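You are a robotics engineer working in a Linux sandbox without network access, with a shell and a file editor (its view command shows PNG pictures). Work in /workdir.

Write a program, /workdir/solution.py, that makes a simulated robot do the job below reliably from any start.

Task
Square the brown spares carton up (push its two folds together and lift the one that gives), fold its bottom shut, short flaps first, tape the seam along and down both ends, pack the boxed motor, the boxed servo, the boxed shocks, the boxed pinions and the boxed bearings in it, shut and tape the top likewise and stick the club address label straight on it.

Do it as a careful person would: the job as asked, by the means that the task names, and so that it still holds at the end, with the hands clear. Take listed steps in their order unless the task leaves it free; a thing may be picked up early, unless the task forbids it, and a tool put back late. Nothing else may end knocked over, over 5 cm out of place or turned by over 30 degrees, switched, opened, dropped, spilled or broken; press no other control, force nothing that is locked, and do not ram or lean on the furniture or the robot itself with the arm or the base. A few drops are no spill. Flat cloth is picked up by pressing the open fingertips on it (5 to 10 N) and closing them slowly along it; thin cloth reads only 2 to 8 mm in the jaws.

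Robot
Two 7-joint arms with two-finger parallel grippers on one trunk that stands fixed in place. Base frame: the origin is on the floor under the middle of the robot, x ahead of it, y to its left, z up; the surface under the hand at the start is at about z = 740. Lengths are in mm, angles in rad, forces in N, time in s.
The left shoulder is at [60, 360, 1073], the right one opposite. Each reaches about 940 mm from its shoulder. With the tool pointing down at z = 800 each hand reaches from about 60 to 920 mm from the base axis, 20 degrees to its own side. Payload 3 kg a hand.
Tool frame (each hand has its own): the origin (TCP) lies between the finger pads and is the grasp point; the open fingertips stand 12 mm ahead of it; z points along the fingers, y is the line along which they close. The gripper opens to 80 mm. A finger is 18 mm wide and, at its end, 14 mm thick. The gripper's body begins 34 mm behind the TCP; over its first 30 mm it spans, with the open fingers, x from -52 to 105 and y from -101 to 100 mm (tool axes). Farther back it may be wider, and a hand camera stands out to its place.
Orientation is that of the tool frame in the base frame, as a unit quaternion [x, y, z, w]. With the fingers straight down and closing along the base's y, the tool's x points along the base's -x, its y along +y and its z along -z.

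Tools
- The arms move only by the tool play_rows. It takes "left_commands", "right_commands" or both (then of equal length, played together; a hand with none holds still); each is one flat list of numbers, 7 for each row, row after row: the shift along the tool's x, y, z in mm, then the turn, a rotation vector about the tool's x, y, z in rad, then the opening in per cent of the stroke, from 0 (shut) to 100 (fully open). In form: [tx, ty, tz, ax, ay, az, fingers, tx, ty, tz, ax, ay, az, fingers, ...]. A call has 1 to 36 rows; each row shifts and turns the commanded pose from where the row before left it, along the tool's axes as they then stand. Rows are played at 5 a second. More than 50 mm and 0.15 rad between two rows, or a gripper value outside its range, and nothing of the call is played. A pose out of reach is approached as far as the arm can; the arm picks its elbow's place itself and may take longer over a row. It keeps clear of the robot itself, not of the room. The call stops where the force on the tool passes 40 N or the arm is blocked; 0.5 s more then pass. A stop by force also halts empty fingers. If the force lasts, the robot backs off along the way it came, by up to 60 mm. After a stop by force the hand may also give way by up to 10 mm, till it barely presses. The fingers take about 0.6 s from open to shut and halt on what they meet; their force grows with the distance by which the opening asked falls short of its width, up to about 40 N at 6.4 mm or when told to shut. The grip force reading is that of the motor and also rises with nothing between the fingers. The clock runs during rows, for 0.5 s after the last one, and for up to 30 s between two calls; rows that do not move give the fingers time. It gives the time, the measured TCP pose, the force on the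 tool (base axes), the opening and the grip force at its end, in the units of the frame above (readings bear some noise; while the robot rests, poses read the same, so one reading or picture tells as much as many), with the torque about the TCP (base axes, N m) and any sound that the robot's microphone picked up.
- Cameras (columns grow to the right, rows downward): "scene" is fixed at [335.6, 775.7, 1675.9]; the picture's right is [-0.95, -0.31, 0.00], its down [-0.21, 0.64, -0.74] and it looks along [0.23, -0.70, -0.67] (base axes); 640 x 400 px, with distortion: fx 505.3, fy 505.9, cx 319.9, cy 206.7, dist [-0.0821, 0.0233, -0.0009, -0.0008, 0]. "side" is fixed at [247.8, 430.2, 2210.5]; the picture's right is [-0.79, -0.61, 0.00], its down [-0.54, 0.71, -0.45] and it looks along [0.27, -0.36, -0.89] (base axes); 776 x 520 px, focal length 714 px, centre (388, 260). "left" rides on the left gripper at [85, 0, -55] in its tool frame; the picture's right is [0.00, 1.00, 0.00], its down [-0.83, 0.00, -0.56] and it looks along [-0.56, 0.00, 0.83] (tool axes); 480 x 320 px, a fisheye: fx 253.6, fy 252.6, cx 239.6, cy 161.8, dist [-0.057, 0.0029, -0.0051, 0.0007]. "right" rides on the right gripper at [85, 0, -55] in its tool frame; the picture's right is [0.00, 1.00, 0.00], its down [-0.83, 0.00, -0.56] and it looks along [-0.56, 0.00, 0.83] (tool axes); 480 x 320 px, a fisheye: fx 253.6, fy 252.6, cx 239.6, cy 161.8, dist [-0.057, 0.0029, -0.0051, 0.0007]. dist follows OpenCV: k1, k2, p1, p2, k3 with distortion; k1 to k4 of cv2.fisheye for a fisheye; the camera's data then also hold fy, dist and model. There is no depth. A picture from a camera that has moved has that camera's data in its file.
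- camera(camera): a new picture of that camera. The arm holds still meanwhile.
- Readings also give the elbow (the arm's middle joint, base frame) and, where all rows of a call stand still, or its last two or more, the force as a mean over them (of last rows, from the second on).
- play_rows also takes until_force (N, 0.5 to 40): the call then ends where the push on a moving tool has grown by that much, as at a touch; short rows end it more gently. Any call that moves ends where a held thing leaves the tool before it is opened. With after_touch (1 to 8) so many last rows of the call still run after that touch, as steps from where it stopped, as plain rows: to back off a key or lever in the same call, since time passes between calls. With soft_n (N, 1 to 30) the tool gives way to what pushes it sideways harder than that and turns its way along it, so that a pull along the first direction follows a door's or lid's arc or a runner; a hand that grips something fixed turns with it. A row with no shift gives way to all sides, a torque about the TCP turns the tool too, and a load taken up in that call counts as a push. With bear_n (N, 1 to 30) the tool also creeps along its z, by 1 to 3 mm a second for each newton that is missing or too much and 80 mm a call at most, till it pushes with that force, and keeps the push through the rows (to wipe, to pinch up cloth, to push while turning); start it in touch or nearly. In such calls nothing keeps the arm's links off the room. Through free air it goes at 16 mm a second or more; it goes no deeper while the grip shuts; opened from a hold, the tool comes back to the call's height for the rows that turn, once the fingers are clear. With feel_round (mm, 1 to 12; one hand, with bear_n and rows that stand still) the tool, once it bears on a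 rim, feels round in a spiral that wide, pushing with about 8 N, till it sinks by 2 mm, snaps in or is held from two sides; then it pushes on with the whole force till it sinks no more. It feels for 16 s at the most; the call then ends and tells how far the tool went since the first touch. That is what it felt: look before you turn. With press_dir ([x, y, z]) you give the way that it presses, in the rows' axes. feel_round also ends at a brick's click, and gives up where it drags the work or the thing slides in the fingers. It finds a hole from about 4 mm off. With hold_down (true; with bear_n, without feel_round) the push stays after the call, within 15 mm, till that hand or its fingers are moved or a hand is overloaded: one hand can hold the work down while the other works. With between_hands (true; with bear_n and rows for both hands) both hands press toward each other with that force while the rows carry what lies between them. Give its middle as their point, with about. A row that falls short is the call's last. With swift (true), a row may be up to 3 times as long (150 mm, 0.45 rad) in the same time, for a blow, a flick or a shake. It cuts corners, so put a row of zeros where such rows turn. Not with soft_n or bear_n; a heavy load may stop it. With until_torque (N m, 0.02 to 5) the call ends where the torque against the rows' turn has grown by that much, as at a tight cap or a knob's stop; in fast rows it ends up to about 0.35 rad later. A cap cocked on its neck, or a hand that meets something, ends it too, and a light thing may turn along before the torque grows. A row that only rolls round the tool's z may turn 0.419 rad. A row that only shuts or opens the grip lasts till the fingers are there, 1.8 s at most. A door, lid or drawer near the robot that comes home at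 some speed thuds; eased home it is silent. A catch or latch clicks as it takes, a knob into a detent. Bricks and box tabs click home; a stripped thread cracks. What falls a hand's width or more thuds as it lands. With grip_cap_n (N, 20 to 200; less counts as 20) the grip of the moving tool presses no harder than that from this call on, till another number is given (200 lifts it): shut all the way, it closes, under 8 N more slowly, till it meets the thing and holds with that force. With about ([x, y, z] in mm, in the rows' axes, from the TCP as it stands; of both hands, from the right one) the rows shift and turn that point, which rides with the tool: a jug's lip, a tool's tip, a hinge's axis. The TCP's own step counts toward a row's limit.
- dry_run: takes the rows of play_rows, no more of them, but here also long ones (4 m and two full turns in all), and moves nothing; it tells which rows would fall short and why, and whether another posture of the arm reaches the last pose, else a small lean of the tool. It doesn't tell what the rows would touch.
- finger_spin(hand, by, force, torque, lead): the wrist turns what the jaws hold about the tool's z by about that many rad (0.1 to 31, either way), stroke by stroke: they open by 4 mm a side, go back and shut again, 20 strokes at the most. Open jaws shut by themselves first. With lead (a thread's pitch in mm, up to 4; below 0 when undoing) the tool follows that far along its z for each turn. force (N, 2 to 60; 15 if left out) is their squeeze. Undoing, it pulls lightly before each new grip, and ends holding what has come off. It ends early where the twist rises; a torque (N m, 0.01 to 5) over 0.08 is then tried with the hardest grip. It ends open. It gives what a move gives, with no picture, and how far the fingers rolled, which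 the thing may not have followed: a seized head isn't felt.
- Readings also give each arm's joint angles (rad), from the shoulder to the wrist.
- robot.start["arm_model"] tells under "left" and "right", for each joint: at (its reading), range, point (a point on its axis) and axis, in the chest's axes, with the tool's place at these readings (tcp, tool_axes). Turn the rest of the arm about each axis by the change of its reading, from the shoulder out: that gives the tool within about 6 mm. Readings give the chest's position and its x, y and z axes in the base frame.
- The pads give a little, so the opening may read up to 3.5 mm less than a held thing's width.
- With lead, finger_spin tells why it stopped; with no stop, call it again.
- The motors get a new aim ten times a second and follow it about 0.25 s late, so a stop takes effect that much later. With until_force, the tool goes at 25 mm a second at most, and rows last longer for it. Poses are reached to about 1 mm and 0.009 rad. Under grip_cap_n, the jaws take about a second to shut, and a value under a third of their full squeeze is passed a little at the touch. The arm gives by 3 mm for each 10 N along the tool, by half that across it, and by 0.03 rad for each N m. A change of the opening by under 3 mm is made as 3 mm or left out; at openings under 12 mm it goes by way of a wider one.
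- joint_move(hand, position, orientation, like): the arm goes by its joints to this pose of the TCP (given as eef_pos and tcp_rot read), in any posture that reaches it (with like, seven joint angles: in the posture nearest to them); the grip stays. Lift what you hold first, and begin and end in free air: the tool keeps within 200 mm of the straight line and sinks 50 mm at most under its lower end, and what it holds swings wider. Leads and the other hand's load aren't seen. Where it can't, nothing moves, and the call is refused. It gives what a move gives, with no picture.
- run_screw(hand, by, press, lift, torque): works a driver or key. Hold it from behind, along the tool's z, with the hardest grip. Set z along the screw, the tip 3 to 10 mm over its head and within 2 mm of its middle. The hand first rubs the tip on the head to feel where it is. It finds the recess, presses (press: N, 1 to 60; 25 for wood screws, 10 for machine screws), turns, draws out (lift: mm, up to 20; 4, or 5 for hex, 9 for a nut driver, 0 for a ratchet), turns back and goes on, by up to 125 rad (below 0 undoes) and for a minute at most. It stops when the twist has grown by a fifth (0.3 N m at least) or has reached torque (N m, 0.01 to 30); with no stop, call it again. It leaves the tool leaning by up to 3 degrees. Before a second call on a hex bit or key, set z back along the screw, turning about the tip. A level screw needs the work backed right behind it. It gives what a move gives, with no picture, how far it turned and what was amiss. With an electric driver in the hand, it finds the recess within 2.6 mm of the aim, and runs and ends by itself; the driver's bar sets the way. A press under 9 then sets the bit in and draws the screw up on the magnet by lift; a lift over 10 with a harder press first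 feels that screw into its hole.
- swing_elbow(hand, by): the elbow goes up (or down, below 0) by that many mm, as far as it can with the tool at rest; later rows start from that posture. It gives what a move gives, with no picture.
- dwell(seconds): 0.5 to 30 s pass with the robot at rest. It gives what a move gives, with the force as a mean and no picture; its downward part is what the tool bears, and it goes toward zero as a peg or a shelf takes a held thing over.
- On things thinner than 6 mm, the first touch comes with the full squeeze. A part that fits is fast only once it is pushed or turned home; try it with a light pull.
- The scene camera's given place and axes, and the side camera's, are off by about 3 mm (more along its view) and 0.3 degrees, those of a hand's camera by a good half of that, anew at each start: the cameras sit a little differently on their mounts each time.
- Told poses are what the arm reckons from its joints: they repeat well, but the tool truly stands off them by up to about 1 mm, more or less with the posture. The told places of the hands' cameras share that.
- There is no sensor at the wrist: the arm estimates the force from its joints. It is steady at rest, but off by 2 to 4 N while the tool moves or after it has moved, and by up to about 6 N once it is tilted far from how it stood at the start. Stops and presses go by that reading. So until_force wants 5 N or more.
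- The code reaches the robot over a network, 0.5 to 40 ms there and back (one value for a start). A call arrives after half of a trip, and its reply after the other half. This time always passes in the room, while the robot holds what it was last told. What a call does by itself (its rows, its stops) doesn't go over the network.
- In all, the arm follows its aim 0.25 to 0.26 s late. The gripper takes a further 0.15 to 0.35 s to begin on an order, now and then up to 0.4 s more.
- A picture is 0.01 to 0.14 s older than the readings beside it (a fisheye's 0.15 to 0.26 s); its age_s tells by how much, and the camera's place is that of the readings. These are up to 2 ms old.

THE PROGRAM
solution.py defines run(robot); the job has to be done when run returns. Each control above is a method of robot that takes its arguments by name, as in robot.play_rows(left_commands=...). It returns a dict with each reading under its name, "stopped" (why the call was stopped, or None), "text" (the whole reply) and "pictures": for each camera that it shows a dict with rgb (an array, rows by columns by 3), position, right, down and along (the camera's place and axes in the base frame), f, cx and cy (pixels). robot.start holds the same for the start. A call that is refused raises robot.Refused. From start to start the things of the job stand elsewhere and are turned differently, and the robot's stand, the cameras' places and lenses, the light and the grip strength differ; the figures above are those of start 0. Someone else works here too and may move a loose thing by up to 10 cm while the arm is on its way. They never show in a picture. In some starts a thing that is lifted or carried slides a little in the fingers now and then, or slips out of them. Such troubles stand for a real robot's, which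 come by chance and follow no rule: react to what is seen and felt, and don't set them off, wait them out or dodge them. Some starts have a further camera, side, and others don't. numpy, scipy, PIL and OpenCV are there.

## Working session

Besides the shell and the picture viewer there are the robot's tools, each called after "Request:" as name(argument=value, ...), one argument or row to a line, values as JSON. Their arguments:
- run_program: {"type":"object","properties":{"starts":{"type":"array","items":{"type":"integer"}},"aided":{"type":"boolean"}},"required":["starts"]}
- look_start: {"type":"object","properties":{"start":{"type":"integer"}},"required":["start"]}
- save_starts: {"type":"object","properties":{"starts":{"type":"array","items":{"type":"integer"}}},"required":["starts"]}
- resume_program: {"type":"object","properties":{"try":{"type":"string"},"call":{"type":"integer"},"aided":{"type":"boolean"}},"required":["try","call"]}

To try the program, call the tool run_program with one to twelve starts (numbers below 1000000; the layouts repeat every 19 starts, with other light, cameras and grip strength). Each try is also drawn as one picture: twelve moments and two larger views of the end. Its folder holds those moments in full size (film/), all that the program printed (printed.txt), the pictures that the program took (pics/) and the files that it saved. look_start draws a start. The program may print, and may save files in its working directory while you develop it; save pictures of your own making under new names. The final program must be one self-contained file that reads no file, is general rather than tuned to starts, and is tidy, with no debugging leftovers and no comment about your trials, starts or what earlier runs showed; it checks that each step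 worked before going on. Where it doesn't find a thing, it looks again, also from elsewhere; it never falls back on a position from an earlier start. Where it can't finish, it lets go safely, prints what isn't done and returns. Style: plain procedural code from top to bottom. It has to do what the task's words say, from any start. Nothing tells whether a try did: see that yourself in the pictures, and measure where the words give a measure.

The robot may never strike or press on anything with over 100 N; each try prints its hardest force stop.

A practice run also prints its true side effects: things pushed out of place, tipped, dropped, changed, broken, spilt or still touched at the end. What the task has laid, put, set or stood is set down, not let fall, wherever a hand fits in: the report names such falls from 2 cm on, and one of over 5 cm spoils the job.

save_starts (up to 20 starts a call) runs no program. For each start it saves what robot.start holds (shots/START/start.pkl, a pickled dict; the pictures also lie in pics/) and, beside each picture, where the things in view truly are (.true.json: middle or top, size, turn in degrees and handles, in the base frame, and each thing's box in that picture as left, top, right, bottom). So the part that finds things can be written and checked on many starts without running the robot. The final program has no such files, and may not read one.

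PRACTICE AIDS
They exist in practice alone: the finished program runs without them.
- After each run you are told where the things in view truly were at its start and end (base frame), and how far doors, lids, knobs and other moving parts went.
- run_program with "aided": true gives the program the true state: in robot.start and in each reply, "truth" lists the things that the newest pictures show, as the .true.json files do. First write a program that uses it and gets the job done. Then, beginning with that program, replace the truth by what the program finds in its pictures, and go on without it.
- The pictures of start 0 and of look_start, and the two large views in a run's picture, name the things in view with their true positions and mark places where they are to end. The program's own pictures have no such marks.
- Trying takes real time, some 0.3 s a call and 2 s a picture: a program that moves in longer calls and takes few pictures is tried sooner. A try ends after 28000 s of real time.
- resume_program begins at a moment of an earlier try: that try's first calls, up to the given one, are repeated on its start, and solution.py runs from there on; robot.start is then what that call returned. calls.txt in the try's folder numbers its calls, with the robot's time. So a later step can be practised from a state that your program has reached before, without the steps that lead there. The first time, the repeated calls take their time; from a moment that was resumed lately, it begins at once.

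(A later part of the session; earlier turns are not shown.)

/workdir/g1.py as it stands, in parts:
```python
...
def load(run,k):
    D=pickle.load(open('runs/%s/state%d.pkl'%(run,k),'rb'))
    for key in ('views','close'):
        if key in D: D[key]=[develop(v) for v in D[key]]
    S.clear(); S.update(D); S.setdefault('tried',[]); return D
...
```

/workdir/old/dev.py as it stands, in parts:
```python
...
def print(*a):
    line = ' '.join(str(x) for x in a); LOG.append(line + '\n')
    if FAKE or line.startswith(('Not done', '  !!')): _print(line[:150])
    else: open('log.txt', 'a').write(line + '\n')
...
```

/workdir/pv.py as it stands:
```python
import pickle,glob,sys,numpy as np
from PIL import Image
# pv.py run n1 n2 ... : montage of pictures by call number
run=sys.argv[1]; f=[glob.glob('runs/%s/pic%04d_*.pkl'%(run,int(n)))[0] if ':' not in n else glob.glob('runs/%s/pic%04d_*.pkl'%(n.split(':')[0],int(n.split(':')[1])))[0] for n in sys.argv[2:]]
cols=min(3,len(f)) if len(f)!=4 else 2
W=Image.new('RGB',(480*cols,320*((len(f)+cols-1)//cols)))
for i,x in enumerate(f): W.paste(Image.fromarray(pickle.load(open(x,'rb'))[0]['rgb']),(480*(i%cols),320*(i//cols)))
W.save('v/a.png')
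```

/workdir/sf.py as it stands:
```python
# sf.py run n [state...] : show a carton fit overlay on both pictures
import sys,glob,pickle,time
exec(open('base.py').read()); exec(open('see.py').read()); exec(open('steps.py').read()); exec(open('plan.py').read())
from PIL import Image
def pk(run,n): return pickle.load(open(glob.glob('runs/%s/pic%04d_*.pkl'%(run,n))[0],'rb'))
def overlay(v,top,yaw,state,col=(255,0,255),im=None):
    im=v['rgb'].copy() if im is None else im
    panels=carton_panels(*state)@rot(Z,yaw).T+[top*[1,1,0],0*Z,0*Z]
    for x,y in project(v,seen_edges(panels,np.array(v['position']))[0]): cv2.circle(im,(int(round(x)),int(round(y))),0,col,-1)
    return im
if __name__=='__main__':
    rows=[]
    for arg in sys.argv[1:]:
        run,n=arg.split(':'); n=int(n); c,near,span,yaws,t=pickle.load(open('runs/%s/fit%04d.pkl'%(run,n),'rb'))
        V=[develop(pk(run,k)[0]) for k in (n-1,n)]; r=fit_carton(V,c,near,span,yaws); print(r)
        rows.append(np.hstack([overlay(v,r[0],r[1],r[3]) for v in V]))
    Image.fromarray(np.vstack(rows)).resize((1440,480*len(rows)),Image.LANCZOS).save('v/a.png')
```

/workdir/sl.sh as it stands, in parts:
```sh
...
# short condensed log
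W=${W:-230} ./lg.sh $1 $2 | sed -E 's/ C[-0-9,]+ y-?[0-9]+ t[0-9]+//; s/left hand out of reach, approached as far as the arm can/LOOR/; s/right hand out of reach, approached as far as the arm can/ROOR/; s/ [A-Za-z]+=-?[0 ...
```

```bash
cd /workdir && sed -n '326,362p' runs/074_start63/log.txt | sed -E 's/ [A-Za-z]+=-?[0-9]+//g' | cut -c1-150; grep -c . runs/074_start63/calls.txt; echo; sed -n '185,225p' runs/074_start70/log.txt | sed -E 's/ [A-Za-z]+=-?[0-9]+//g' | cut -c1-170
```

```text
 320 put:9 L-1,1,0 w70.8 R1,3,0 w79.9 C[556,-141,792] y178 t90 
 321 lift_hands:3 L0,2,1 w70.8 R1,3,-1 w79.9 C[556,-141,792] y178 t90 
 322 find_carton:7 L0,0,0 w79.7 R-1,1,-2 w79.9 C[556,-141,792] y178 t90 
 323 find_carton:8 L0,2,0 w79.7 R1,2,-3 w79.9 C[556,-141,792] y178 t90 
* carton [556. -69. 843.] -1.5 56.14 (843, -70, -47, -2) err (array([-0.,  0.,  0.]), np.float64(0.5)) 3.0s
 326 rest:6 L0,1,0 w79.7 R-1,2,-2 w79.9 C[556,-141,792] y178 t90 
 327 pick:9 L0,1,1 w79.7 R0,2,-2 w79.9 C[556,-141,792] y178 t90 
 328 pick:10 L0,1,-1 w79.7 R1,3,-1 w79.9 C[556,-141,792] y178 t90 
 329 pick:11 L0,1,-1 w79.7 R1,3,-1 w79.9 C[556,-141,792] y178 t90 
* boxed servo [379. 118.] 0 0.87 err (array([-2.,  1.]), 0)
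 331 pick:24 L-1,0,-1 w79.7 R1,2,-2 w73.9 C[556,-141,792] y178 t90 
 332 pick:25 L-1,-1,0 w79.7 R0,3,-1 w73.9 C[556,-141,792] y178 t90 
 333 pick:27 L-1,0,0 w79.7 R1,3,-2 w55.4 C[556,-141,792] y178 t90 
 334 pick:31 L-1,0,0 w79.7 R1,2,-3 w55.4 C[556,-141,792] y178 t90 
 335 pick:32 L0,0,0 w79.7 R0,3,-2 w55.4 C[556,-141,792] y178 t90 
 336 put:2 L-1,0,0 w79.7 R1,3,-3 w55.4 C[556,-141,792] y178 t90 !! stopped in row 5 (right hand): the force on the tool passed its limit at 40 N (the 
* MISSED pack_box stopped in row 5 (right hand): the force on the tool passed its limit at 40 N (the readings are from
 337 draw_back:7 L-1,1,0 w79.7 R2,1,-4 w55.4 C[556,-141,792] y178 t90 
 338 lift_hands:3 L-1,1,0 w79.7 R2,1,-4 w55.4 C[556,-141,792] y178 t90 
 339 put:2 L0,0,1 w79.7 R1,2,-1 w55.4 C[556,-141,792] y178 t90 
 340 put:3 L-1,0,0 w79.7 R2,2,-1 w55.4 C[556,-141,792] y178 t90 
 341 put:6 L-1,0,0 w79.7 R1,4,-2 w55.4 C[556,-141,792] y178 t90 
 342 put:8 L-1,1,0 w79.7 R1,3,-1 w64.6 C[556,-141,792] y178 t90 
 343 put:9 L-1,2,0 w79.7 R-1,4,-2 w64.6 C[556,-141,792] y178 t90 
 344 lift_hands:3 L0,1,1 w79.7 R0,2,-3 w64.6 C[556,-141,792] y178 t90 
 345 rest:6 L0,1,0 w79.7 R0,3,-2 w79.4 C[556,-141,792] y178 t90 
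 346 find_carton:7 L1,0,0 w79.7 R1,1,-2 w79.4 C[556,-141,792] y178 t90 
 347 find_carton:8 L0,1,-1 w79.7 R2,1,-2 w79.4 C[556,-141,792] y178 t90 
* carton [556. -69. 843.] -1.0 56.25 (843, -70, -47, 0) err (array([-1.,  0.,  0.]), np.float64(1.0)) 2.5s
 350 rest:6 L0,-1,0 w79.7 R1,5,-2 w79.4 C[556,-141,792] y178 t90 
 351 pick:9 L0,2,0 w79.7 R1,2,-3 w79.4 C[556,-141,792] y178 t90 
 352 pick:10 L0,1,0 w79.7 R-1,2,-1 w79.4 C[556,-141,792] y178 t90 
 353 pick:11 L0,0,-1 w79.7 R-1,3,-3 w79.4 C[556,-141,792] y178 t90 
* boxed servo [382. 118.] 0 0.91 err (array([ 2., -0.]), -1)
 355 pick:24 L-1,2,-1 w73.9 R0,4,-1 w79.4 C[556,-141,792] y178 t90 
 356 pick:25 L0,2,-1 w73.9 R-1,2,-2 w79.4 C[556,-141,792] y178 t90 
 357 pick:27 L0,2,-1 w55.4 R-1,2,-2 w79.4 C[556,-141,792] y178 t90 
632

 180 rest:11 L0,0,-1 w79.9 R0,-1,2 w79.9 C[510,-146,861] y3 t90 
 181 fold_long:6 L-1,1,0 w79.9 R-1,-1,0 w79.9 C[510,-146,861] y3 t90 
 182 fold_long:11 L2,-2,0 w79.9 R0,0,2 w79.9 C[510,-146,861] y3 t90 
 183 fold_long:12 L0,5,0 w79.9 R0,-5,5 w79.9 C[510,-130,861] y2 t90 
 184 fold_long:13 L-2,6,4 w79.9 R-2,-4,10 w79.9 C[511,-136,861] y2 t90 
 185 fold_long:14 L-1,5,3 w79.9 R-1,-4,8 w79.9 C[511,-136,861] y2 t90 
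 186 fold_long:15 L-1,1,-1 w79.9 R-1,0,0 w79.9 C[510,-134,861] y2 t90 
 187 fold_long:16 L-1,0,-1 w79.9 R0,0,0 w79.9 C[510,-134,861] y2 t90 
 188 find_carton:7 L1,0,0 w79.9 R-1,-1,1 w79.9 C[510,-134,861] y2 t90 
 189 find_carton:8 L0,0,0 w79.9 R-1,0,1 w79.9 C[510,-134,861] y2 t90 
* carton [508. -62. 912.] 2.5 36.32 (912, 55, 13, 2) err (array([-3.,  0.,  0.]), np.float64(0.5)) 18.9s
 192 rest:6 L-1,0,0 w79.9 R0,0,1 w79.9 C[510,-134,861] y2 t90 
== 6 tape the bottom call 192  03:39:52
 193 use_gun:3 L-2,1,1 w79.9 R-1,0,2 w79.9 C[510,-134,861] y2 t90 
 194 use_gun:4 L-2,1,1 w79.9 R-1,-1,1 w79.9 C[510,-134,861] y2 t90 
* red tape gun [ 724. -307.] 9 0.73 err (array([-2.,  0.]), 2)
 196 take_gun:5 L-2,0,1 w79.9 R-1,0,1 w43.9 C[510,-134,861] y2 t90 
 197 take_gun:6 L-2,0,1 w79.9 R0,0,2 w43.9 C[510,-134,861] y2 t90 
 198 take_gun:7 L-2,0,1 w79.9 R-1,0,2 w43.9 C[510,-134,861] y2 t90 
 199 take_gun:9 L-2,0,1 w79.9 R-1,0,1 w43.9 C[510,-134,861] y2 t90 
 200 take_gun:10 L-2,0,1 w79.9 R-1,1,1 w21.8 C[510,-134,861] y2 t90 
 201 take_gun:13 L-1,0,1 w79.9 R-2,-1,-4 w21.8 C[510,-134,861] y2 t90 
 202 take_gun:14 L-2,0,1 w79.9 R-3,0,-4 w21.8 C[510,-134,861] y2 t90 
 203 take_gun:1 L-2,0,1 w79.9 R-3,0,-4 w21.8 C[510,-134,861] y2 t90 
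 205 hold_shut:4 L-1,0,-2 w79.9 R-3,-1,-4 w21.8 C[510,-134,861] y2 t90 
 206 hold_shut:8 L0,0,-1 w79.9 R-3,-2,-3 w21.8 C[510,-134,861] y2 t90 
 207 hold_shut:8 L1,0,2 w64.1 R-3,-2,-3 w21.8 C[510,-134,861] y2 t90 
 208 hold_shut:8 L0,-1,3 w52.1 R-3,-2,-3 w21.8 C[510,-133,862] y2 t90 
 209 hold_shut:8 L0,-1,19 w51.1 R-3,-2,-3 w21.8 C[510,-134,861] y2 t90 
 210 tape:8 L-2,-1,20 w51.1 R-4,-2,2 w27.4 C[510,-134,861] y2 t90 
 211 tape:9 L-1,0,6 w51.6 R-3,-1,2 w0.0 C[510,-134,861] y2 t90 !! stopped in row 1 (right hand): the held thing left the tool; the commanded pose is now the measured one
* MISSED use_gun stopped in row 1 (right hand): the held thing left the tool; the commanded pose is now the measured 
 212 draw_back:5 L0,-1,6 w51.6 R-3,0,2 w50.2 C[510,-134,861] y2 t90 
 213 draw_back:7 L0,1,-1 w52.3 R-3,0,0 w50.2 C[506,-134,861] y2 t90 
 214 lift_hands:3 L-2,-2,-2 w52.1 R-3,-1,0 w50.2 C[505,-134,861] y2 t90 
 215 rest:6 L0,0,2 w79.9 R0,-1,1 w79.9 C[505,-134,861] y2 t90 
 216 find_carton:7 L-1,3,0 w79.9 R0,-1,0 w79.9 C[505,-134,861] y2 t90 
 217 find_carton:8 L-1,3,0 w79.9 R0,-1,0 w79.9 C[505,-134,861] y2 t90 
* carton [504. -62. 912.] 2.0 40.4 (912, 55, 13, 2) err (array([-2.,  0.,  0.]), np.float64(0.0)) 4.2s
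 220 rest:6 L-1,1,0 w79.9 R-2,0,0 w79.9 C[505,-134,861] y2 t90 
 221 use_gun:3 L-1,2,0 w79.9 R-1,0,1 w79.9 C[505,-134,861] y2 t90 
```

```bash
cd /workdir && for f in runs/*/log.txt; do n=$(grep -c 'left the tool' $f); g=$(grep -c 'take_gun:1[34] ' $f); p=$(grep -c 'pick:3[0-9] ' $f); echo -n "$(echo $f | cut -d/ -f2 | sed 's/_start/:/') $n/$g/$p  "; done; echo; grep -B2 'left the tool' runs/*/log.txt | grep -v MISSED | sed -E 's/ [A-Za-z]+=-?[0-9]+//g; s/runs.//; s/.log.txt//' | cut -c1-140; grep -l 'left the tool' runs/*/printed.txt; ls runs/074_start70/film; python3 pv.py 074_start70 195 204 223 226
```

```text
064:8 0/0/0  065:8 0/0/0  066:8 0/0/0  067:8 0/0/0  068:24 0/0/10  068:8 0/6/20  069:8 0/0/0  070:38 0/0/10  070:39 0/4/20  070:41 0/4/20  070:43 0/2/14  070:47 2/0/10  070:53 1/4/20  071:38 0/0/0  072:38 0/0/0  073:53 0/0/0  074:47 0/0/10  074:57 0/8/10  074:59 0/4/20  074:61 0/0/10  074:63 0/4/22  074:64 4/4/26  074:67 0/0/8  074:68 0/2/20  074:69 0/0/0  074:70 2/2/10  074:71 0/0/10  074:75 0/4/20  075:57 0/0/0  
070_start47- 17 pick:26 L0,-2,1 w65.4 R0,1,1 w80.2  
070_start47- 18 pick:30 L-1,-1,-1 w65.4 R0,1,1 w80.2  
070_start47: 19 pick:31 L-1,-2,1 w15.2 R-1,1,1 w80.2  !! stopped in row 5 (left hand): the held thing left the tool; the commanded pose is n
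--
070_start53- 52 put:2 L0,1,-2 w65.1 R1,-1,0 w80.0  
070_start53- 53 put:3 L0,-1,1 w65.5 R-1,-1,-2 w80.0  
070_start53: 54 put:6 L-1,0,1 w12.6 R-1,0,-2 w80.0  !! stopped in row 2 (left hand): the held thing left the tool; the commanded pose is now
--
074_start64- 45 pick:27 L-2,-1,0 w43.8 R-1,1,0 w80.1 C[607,-142,742] y-76 t0 
074_start64- 46 pick:31 L-2,0,0 w43.8 R-1,1,0 w80.1 C[607,-142,742] y-76 t0 
074_start64: 47 pick:32 L-1,1,1 w0.0 R-1,1,0 w80.1 C[607,-142,742] y-76 t0 !! stopped in row 5 (left hand): the held thing left the tool; th
--
074_start64- 495 pick:27 L-1,1,0 w55.2 R-1,0,1 w79.9 C[554,-198,792] y179 t90 
074_start64- 496 pick:31 L-2,1,-1 w55.2 R0,0,2 w79.9 C[554,-198,792] y179 t90 
074_start64: 497 pick:32 L0,-1,3 w20.0 R0,0,1 w79.9 C[554,-198,792] y179 t90 !! stopped in row 4 (left hand): the held thing left the tool; 
--
074_start70- 209 hold_shut:8 L0,-1,19 w51.1 R-3,-2,-3 w21.8 C[510,-134,861] y2 t90 
074_start70- 210 tape:8 L-2,-1,20 w51.1 R-4,-2,2 w27.4 C[510,-134,861] y2 t90 
074_start70: 211 tape:9 L-1,0,6 w51.6 R-3,-1,2 w0.0 C[510,-134,861] y2 t90 !! stopped in row 1 (right hand): the held thing left the tool; t
runs/049_start8/printed.txt
00_0s.png
01_40s.png
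02_58s.png
03_82s.png
04_103s.png
05_135s.png
06_162s.png
07_206s.png
08_256s.png
09_321s.png
10_390s.png
11_482s.png
```

View /workdir/v/a.png

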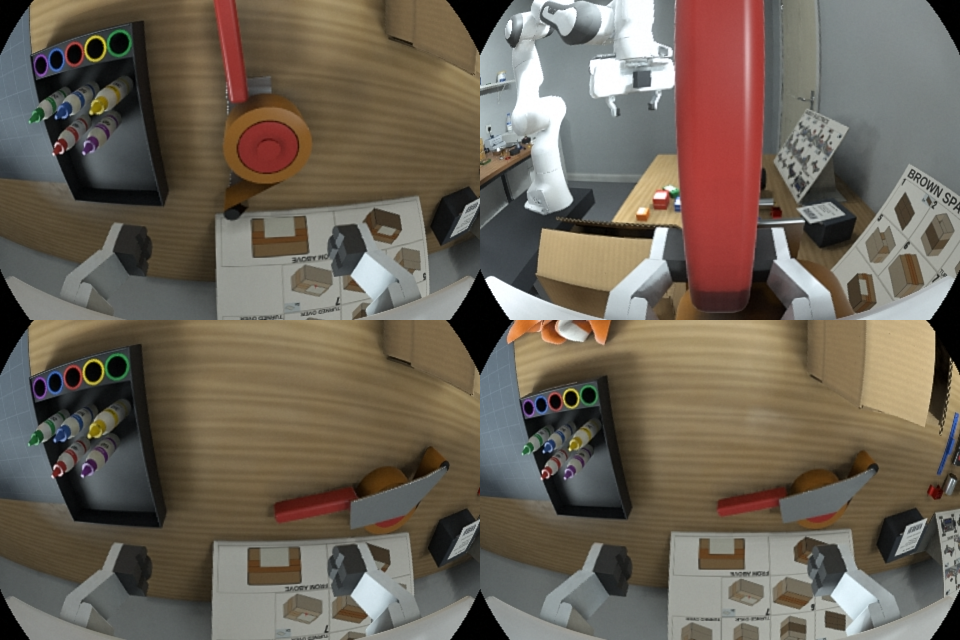

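```bash
cd /workdir && sed -n '140,186p' runs/074_start70/log.txt | cut -c1-170 | sed -E 's/left hand out of reach, approached as far as the arm can/LOOR/' | grep -v 'find_carton\|rest:6'; cat t6.py t7.py
```

```text
* carton [546. -69. 912.] 0.0 35.11 (912, 0, 3, 8) err (array([-1., -2.,  0.]), np.float64(0.0)) 4.4s
== 4 open the bottom flaps call 140  03:36:52
 141 spread:6 L0,0,1 w79.9 R0,-1,0 w79.9 C[536,-139,861] y0 t90 rw=81 
 142 spread:7 L-1,1,-1 w79.9 R-1,0,1 w79.9 C[536,-139,861] y0 t90 rw=81 
 143 spread:8 L-3,-2,3 w79.9 R-1,2,5 w79.9 C[538,-142,861] y0 t90 Kbf=-93 fbf=-93 ftf=1 rw=84 
 144 spread:9 L-2,-2,3 w79.9 R-2,2,5 w79.9 C[538,-142,861] y0 t90 Kbf=-93 fbf=-93 ftf=1 rw=84 
 145 spread:10 L-3,2,0 w79.9 R-1,-2,0 w79.9 C[538,-142,861] y0 t90 Kbf=-48 fbf=-48 rw=84 
 146 spread:11 L0,1,-2 w79.9 R-1,-1,0 w79.9 C[538,-142,861] y0 t90 Kbf=-48 fbf=-48 rw=84 
* carton [546. -70. 912.] 1.0 42.53 (912, -50, -2, 8) err (array([1., 0., 0.]), np.float64(1.0)) 7.9s
== 5 fold the bottom call 151  03:37:19
 152 around:2 L-1,1,0 w60.0 R0,0,1 w60.0 C[538,-142,861] y0 t90 Kbf=-48 fbf=-48 rw=84 
   q [0.195, -0.606, 0.44, 2.543, 0.346, 0.977, -0.363] [-63.0, 348.9, 1375.1] [0.405, 0.447, -0.347, 1.347, 0.309, 1.508, -2.314] [261.0, -303.9, 1324.0]
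 153 by_the_ends:5 L-1,1,0 w60.0 R0,0,1 w60.0 C[538,-142,861] y0 t90 Kbf=-48 fbf=-48 rw=84 !! right hand out of reach, approached as far as the arm can: row 1
 154 by_the_ends:5 L-2,1,1 w60.0 R0,0,0 w60.0 C[538,-142,861] y0 t90 Kbf=-48 fbf=-48 rw=84 
   q [-0.031, -0.225, 0.944, 2.335, 0.183, 0.88, 0.648] [39.0, 292.1, 1392.1] [0.838, 0.749, -0.726, 1.227, 0.522, 1.395, -2.892] [275.0, -203.0, 1262.1]
 155 fold_short:8 L0,0,0 w60.0 R-1,0,0 w60.0 C[538,-142,861] y0 t90 Kbf=-48 fbf=-48 rw=84 !! LOOR: row 5 (row 5: the a
* MISSED fold_short out of reach
 156 draw_back:7 L1,0,-1 w60.0 R0,0,0 w60.0 C[538,-142,861] y0 t90 Kbf=-48 fbf=-48 rw=84 
* carton [510. -70. 912.] 0.0 34.68 (912, -50, -47, 0) err (array([-36.,   0.,   0.]), np.float64(0.0)) 15.7s
 163 around:2 L0,1,-2 w60.0 R-1,-1,1 w60.0 C[538,-142,861] y0 t90 Kbf=-48 fbf=-48 rw=84 
 164 by_the_ends:5 L0,0,-2 w60.0 R-1,-1,1 w60.0 C[538,-142,861] y0 t90 Kbf=-48 fbf=-48 rw=84 
 165 by_the_ends:5 L0,0,-2 w60.0 R0,-1,1 w60.0 C[538,-142,861] y0 t90 Kbf=-48 fbf=-48 rw=84 
 166 fold_short:8 L0,2,-1 w60.0 R-1,-1,1 w60.0 C[538,-142,861] y0 t90 Kbf=-48 fbf=-48 rw=84 
 167 fold_short:9 L1,-2,-3 w60.0 R-1,1,10 w60.0 C[539,-142,862] y0 t90 Kbf=-48 fbf=-48 rw=84 
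 168 fold_short:10 L3,2,10 w60.0 R-4,0,11 w60.0 C[511,-146,861] y5 t90 Kbf=-48 fbf=-48 lbf=83 rbf=83 rw=85 
 169 fold_short:11 L2,1,7 w60.0 R-3,1,10 w60.0 C[513,-146,861] y5 t90 Kbf=-71 lbf=146 rbf=146 rw=87 
 170 fold_short:12 L3,0,5 w60.0 R-4,1,8 w60.0 C[513,-146,861] y5 t90 Kbf=-71 lbf=146 rbf=146 rw=87 
 171 fold_short:13 L0,2,-1 w60.0 R0,0,1 w60.0 C[510,-146,861] y3 t90 Kbf=-48 fbf=-48 lbf=95 rbf=96 rw=87 
 172 fold_short:14 L1,1,-1 w60.0 R-1,-2,1 w60.0 C[510,-146,861] y3 t90 Kbf=-48 fbf=-48 lbf=95 rbf=96 rw=87 
 173 around:2 L1,1,0 w60.0 R0,-1,2 w60.0 C[510,-146,861] y3 t90 Kbf=-48 fbf=-48 lbf=95 rbf=96 rw=87 
 174 by_the_ends:5 L1,2,0 w60.0 R0,-1,1 w60.0 C[510,-146,861] y3 t90 Kbf=-48 fbf=-48 lbf=95 rbf=96 rw=87 
* carton [509. -74. 912.] 2.0 48.48 (912, -50, 88, 2) err (array([-1., -0.,  0.]), np.float64(-1.0)) 18.4s
 180 rest:11 L0,0,-1 w79.9 R0,-1,2 w79.9 C[510,-146,861] y3 t90 Kbf=-48 fbf=-48 ftf=1 lbf=95 rbf=96 
 181 fold_long:6 L-1,1,0 w79.9 R-1,-1,0 w79.9 C[510,-146,861] y3 t90 Kbf=-48 Ktf=1 fbf=-48 ftf=1 lbf=95 rbf=96 
# per logged fit: score and weight of a grid of states at the logged pose
import re
exec(open('sf.py').read().split("if __name__")[0])
out=[]
def weight(view,origin,panels):
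    return edge_scores(view,np.ones((8,3,3),np.float32),origin,panels,np.zeros(1))[0,0]
for run in sys.argv[2:]:
    L=open('runs/%s/log.txt'%run).read().split('\n'); F=sorted(glob.glob('runs/%s/fit*.pkl'%run)); k=-1; stage=0; last=''
    res=[]
    for l in L:
        if l.startswith('=='): stage=int(l.split()[1])
        m=re.match(r'\* carton \[ *([-\d.]+) +([-\d.]+) +([-\d.]+) *\] ([-\d.]+) ([\d.]+) \(([^)]*)\)',l)
        if m: res.append((stage,np.array([float(x) for x in m.groups()[:3]]),float(m.group(4)),eval(m.group(6))))
    ns=[int(f[-8:-4]) for f in F]
    res=[r for r in res if r[0]>0]; ns=[n for n in ns if pickle.load(open('runs/%s/fit%04d.pkl'%(run,n),'rb'))[2]<200]
    assert len(res)==len(ns),(run,len(res),len(ns))
    seen=set()
    for n,(stage,top,yaw,st) in zip(ns,res):
        if st[0] not in (912,843) or (stage,st[1]//20,st[2]//30) in seen: continue
        seen.add((stage,st[1]//20,st[2]//30))
        P=[pk(run,j) for j in (n-1,n)]; V=[develop(p[0]) for p in P]; T=P[1][1]
        maps=[edge_maps(v,top) for v in V]; tab={}
        for long in sorted({-75,-70,-50,-45,-25,-10,0,5,20,35,40,45,50,55,89,90,st[1]}):
            for short in sorted({-47,-42,-30,0,18,45,70,88,st[2]}):
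                panels=carton_panels(st[0],long,short,st[3])@rot(Z,yaw).T+[top*[1,1,0],0*Z,0*Z]
                tab[long,short]=(np.mean([edge_scores(v,m,top,panels,np.arange(-3,3.1,1)) for v,m in zip(V,maps)],axis=0).max(),np.mean([weight(v,top,panels) for v in V]))
        side='bottom' if st[0]==912 else 'top'; now=lambda w: round(T.get('brown spares carton '+w,{'now':999})['now'])
        out.append((run,n,stage,st,[now('%s %s flap'%(w,side)) for w in ('front','back','left','right')],tab,[round(float(share(v,'tape',top+3*Z,yaw,190,30)),2) for v in V]))
pickle.dump(out,open(sys.argv[1],'wb'))
import pickle
C=pickle.load(open('/tmp/a.pkl','rb'))+pickle.load(open('/tmp/b.pkl','rb'))
for run,n,stage,st,tr,tab,sh in C:
    r=[max(tab,key=lambda k:tab[k][0]-p*tab[k][1]) for p in (0,0.08,0.15,0.22,0.3)]
    k=r[2]
    if len(set((a//15,b//25) for a,b in r))>1 or stage in (6,11): print(run[-2:],n,stage,tr,str(r).replace(' ',''),'%.0f/%.0f'%tab[k],sh)
print(len(C),'min mean',sorted(round(c[5][max(c[5],key=lambda k:c[5][k][0]-.15*c[5][k][1])][0]/c[5][max(c[5],key=lambda k:c[5][k][0]-.15*c[5][k][1])][1],2) for c in C)[::6], 'tape untaped',max(max(c[6]) for c in C if c[2] not in (6,11,12)))
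```

```bash
cd /workdir && ls /tmp/a.pkl /tmp/b.pkl && python3 - <<'EOF'
import pickle
C=pickle.load(open('/tmp/a.pkl','rb'))+pickle.load(open('/tmp/b.pkl','rb'))
for run,n,stage,st,tr,tab,sh in C:
    if stage in (4,5,8,10) and st[1]<10:
        f=lambda k,p: tab[k][0]-p*tab[k][1]
        print(run[-2:],n,stage,st[1:],tr,' '.join('%d:%.0f/%.0f'%(s,*tab[st[1],s]) for s in (-47,-42,0,45,88)),[max((-47,-42,0,88),key=lambda s:f((st[1],s),p)) for p in (0,.1,.2)])
EOF
for r in 47 57 59 61 63 64 68 70 71 75; do echo -n "$r: "; grep -E 'fold_short:(8|12) |fold_long:(6|14) ' runs/074_start$r/log.txt | grep -v '!!' | awk '{split($3,a,",");split($5,b,","); printf "%s %s,%s | ",substr($2,6),a[3],b[3]}' | cut -c1-330; done
```

```text
/tmp/a.pkl
/tmp/b.pkl
47 185 4 (-50, 3, 6) [-49, -48, 0, 0] -47:36/216 -42:37/216 0:44/212 45:32/182 88:33/155 [0, 0, 88]
47 196 5 (-50, 3, 4) [-49, -48, 0, 0] -47:35/216 -42:36/216 0:44/212 45:30/183 88:32/156 [0, 0, 0]
47 268 5 (-50, 88, 0) [-49, -48, 86, 89] -47:34/215 -42:32/215 0:36/211 45:35/180 88:46/154 [88, 88, 88]
57 184 4 (-50, 3, 4) [-48, -47, 0, 0] -47:29/216 -42:31/216 0:37/212 45:26/182 88:28/156 [0, 0, 88]
57 196 5 (-50, 3, 4) [-48, -47, 0, 0] -47:30/217 -42:31/217 0:38/213 45:26/184 88:27/157 [0, 0, 0]
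57 213 5 (-50, 88, 0) [-48, -47, 87, 88] -47:32/217 -42:30/217 0:35/213 45:34/182 88:45/157 [88, 88, 88]
59 155 4 (-50, 3, 4) [-49, -48, 0, 0] -47:31/217 -42:31/217 0:40/213 45:29/182 88:30/157 [0, 0, 88]
59 166 5 (-50, 3, 4) [-49, -48, 0, 0] -47:30/216 -42:31/217 0:41/213 45:28/183 88:29/156 [0, 0, 0]
59 199 5 (-50, -27, 0) [-49, -48, 0, 0] -47:26/217 -42:25/218 0:32/214 45:28/183 88:29/157 [0, 88, 88]
59 216 5 (-50, 88, 0) [-49, -48, 87, 88] -47:34/217 -42:31/217 0:35/213 45:35/182 88:48/156 [88, 88, 88]
59 325 8 (-75, 3, 0) [-72, -72, 0, 0] -47:41/201 -42:40/201 0:52/197 45:35/165 88:36/140 [0, 0, 0]
59 355 8 (-75, -37, -2) [-72, -71, -48, -49] -47:46/201 -42:53/201 0:40/197 45:35/165 88:37/140 [-42, -42, -42]
59 499 10 (-75, 88, -2) [-72, -72, 89, 88] -47:34/201 -42:33/201 0:34/197 45:33/165 88:44/141 [88, 88, 88]
61 150 4 (-50, -2, 4) [-50, -47, 0, 0] -47:39/217 -42:38/217 0:48/213 45:34/182 88:34/157 [0, 0, 0]
61 161 5 (-50, -2, 4) [-50, -47, 0, 0] -47:40/216 -42:39/216 0:49/212 45:35/181 88:35/156 [0, 0, 0]
61 172 5 (-50, 3, 4) [-50, -47, 0, 0] -47:39/216 -42:40/216 0:49/212 45:36/181 88:35/156 [0, 0, 0]
63 151 4 (-50, -2, 8) [-49, -48, 0, 0] -47:38/217 -42:38/217 0:45/213 45:32/183 88:29/158 [0, 0, 0]
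63 162 5 (-50, -37, 2) [-49, -48, 0, 0] -47:37/217 -42:38/217 0:42/213 45:33/181 88:32/156 [0, 0, 88]
63 179 5 (-50, 83, 0) [-49, -48, 88, 88] -47:36/217 -42:39/217 0:36/213 45:36/182 88:48/156 [88, 88, 88]
63 288 8 (-70, -2, 0) [-72, -73, 0, 0] -47:40/202 -42:40/203 0:53/199 45:35/166 88:36/142 [0, 0, 0]
63 305 8 (-70, -47, 0) [-71, -73, -49, -50] -47:58/202 -42:56/203 0:46/199 45:41/166 88:40/142 [-47, -47, -47]
63 460 10 (-70, -47, -2) [-71, -73, -49, -50] -47:55/202 -42:54/203 0:43/198 45:38/166 88:39/141 [-47, -47, -47]
63 514 10 (-70, 93, -2) [-71, -73, 88, 90] -47:35/202 -42:34/203 0:35/199 45:35/166 88:44/142 [88, 88, 88]
70 150 4 (-50, -2, 8) [-48, -48, 0, 0] -47:37/215 -42:36/216 0:46/211 45:31/182 88:28/156 [0, 0, 0]
70 161 5 (-50, -47, 0) [-48, -48, 0, 0] -47:34/217 -42:33/217 0:30/211 45:27/185 88:31/156 [-47, 88, 88]
70 178 5 (-50, 88, 2) [-48, -48, 95, 96] -47:35/215 -42:35/216 0:34/212 45:35/180 88:48/155 [88, 88, 88]
64 229 4 (-50, 3, 8) [-48, -48, 0, 0] -47:28/217 -42:29/217 0:40/213 45:26/184 88:25/158 [0, 0, 0]
64 246 5 (-50, 88, 0) [-48, -48, 86, 88] -47:32/217 -42:32/217 0:32/213 45:32/182 88:45/156 [88, 88, 88]
64 425 8 (-75, 3, 0) [-72, -71, 0, 0] -47:34/201 -42:35/201 0:45/197 45:30/165 88:32/140 [0, 0, 0]
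64 466 8 (-75, -42, 0) [-72, -70, -48, -51] -47:45/201 -42:50/201 0:36/197 45:32/165 88:34/140 [-42, -42, -42]
68 215 4 (-50, -2, 8) [-48, -48, 0, 0] -47:33/212 -42:34/213 0:44/209 45:30/179 88:29/153 [0, 0, 0]
68 226 5 (-50, 3, 4) [-48, -48, 0, 0] -47:34/214 -42:35/215 0:46/210 45:31/181 88:32/154 [0, 0, 0]
68 265 5 (-50, 88, 2) [-48, -48, 85, 89] -47:32/214 -42:33/215 0:32/210 45:31/179 88:43/154 [88, 88, 88]
68 373 8 (-70, 3, -2) [-73, -71, 0, 0] -47:38/202 -42:38/203 0:47/198 45:34/166 88:34/141 [0, 0, 0]
68 390 8 (-70, -42, -2) [-73, -71, -48, -48] -47:51/202 -42:53/202 0:42/198 45:36/165 88:37/142 [-42, -42, -42]
68 565 10 (-70, -42, -2) [-73, -71, -48, -48] -47:50/202 -42:53/203 0:41/198 45:36/166 88:37/142 [-42, -42, -42]
71 182 4 (-50, -2, 6) [-49, -48, 0, 0] -47:38/216 -42:38/216 0:50/212 45:34/182 88:35/155 [0, 0, 0]
71 193 5 (-50, -2, 4) [-49, -48, 0, 0] -47:38/215 -42:39/216 0:50/212 45:34/181 88:35/155 [0, 0, 0]
71 204 5 (-50, 3, 4) [-49, -48, 0, 0] -47:36/216 -42:38/217 0:50/212 45:33/182 88:35/156 [0, 0, 0]
71 215 5 (-50, -47, 0) [-49, -48, 0, 0] -47:34/216 -42:34/216 0:27/212 45:27/182 88:28/155 [-47, -47, 88]
71 265 5 (-50, 88, 0) [-49, -48, 85, 90] -47:38/216 -42:38/216 0:38/212 45:37/181 88:48/155 [88, 88, 88]
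75 193 4 (-45, 3, 6) [-49, -48, 0, 0] -47:42/220 -42:42/221 0:49/217 45:38/187 88:36/159 [0, 0, 0]
75 210 5 (-45, 83, 0) [-49, -48, 86, 88] -47:38/220 -42:35/220 0:39/216 45:38/185 88:50/160 [88, 88, 88]
75 314 8 (-70, 3, 0) [-74, -71, 0, 0] -47:41/202 -42:40/203 0:49/199 45:35/166 88:36/142 [0, 0, 0]
75 331 8 (-70, -42, 0) [-74, -70, -49, -49] -47:54/202 -42:57/203 0:47/199 45:39/166 88:41/142 [-42, -42, -42]
75 470 10 (-70, 93, 0) [-74, -70, 86, 88] -47:38/202 -42:37/203 0:36/199 45:36/166 88:46/142 [88, 88, 88]
47: short:8 0,1 | short:12 8,7 | 
57: short:8 -1,0 | short:12 6,8 | long:6 1,-1 | long:14 7,6 | 
59: short:8 0,-1 | short:12 6,6 | long:6 0,0 | long:14 5,6 | short:8 -1,0 | short:12 2,2 | long:6 -1,1 | long:14 4,6 | 
61: 63: short:12 7,5 | long:6 0,-1 | long:14 6,6 | short:8 0,-2 | short:12 2,3 | long:6 2,-1 | long:14 7,4 | 
64: short:8 1,0 | short:12 7,7 | long:6 -1,0 | long:14 8,6 | 
68: short:8 -1,0 | short:12 6,7 | long:6 1,0 | long:14 4,6 | 
70: short:8 -1,1 | short:12 5,8 | long:6 0,0 | long:14 3,8 | 
71: short:8 0,2 | short:12 7,6 | 
75: short:8 0,-1 | short:12 6,9 | long:6 0,0 | long:14 5,8 | short:8 -2,0 | short:12 3,4 | long:6 -1,1 | long:14 5,6 | 
```

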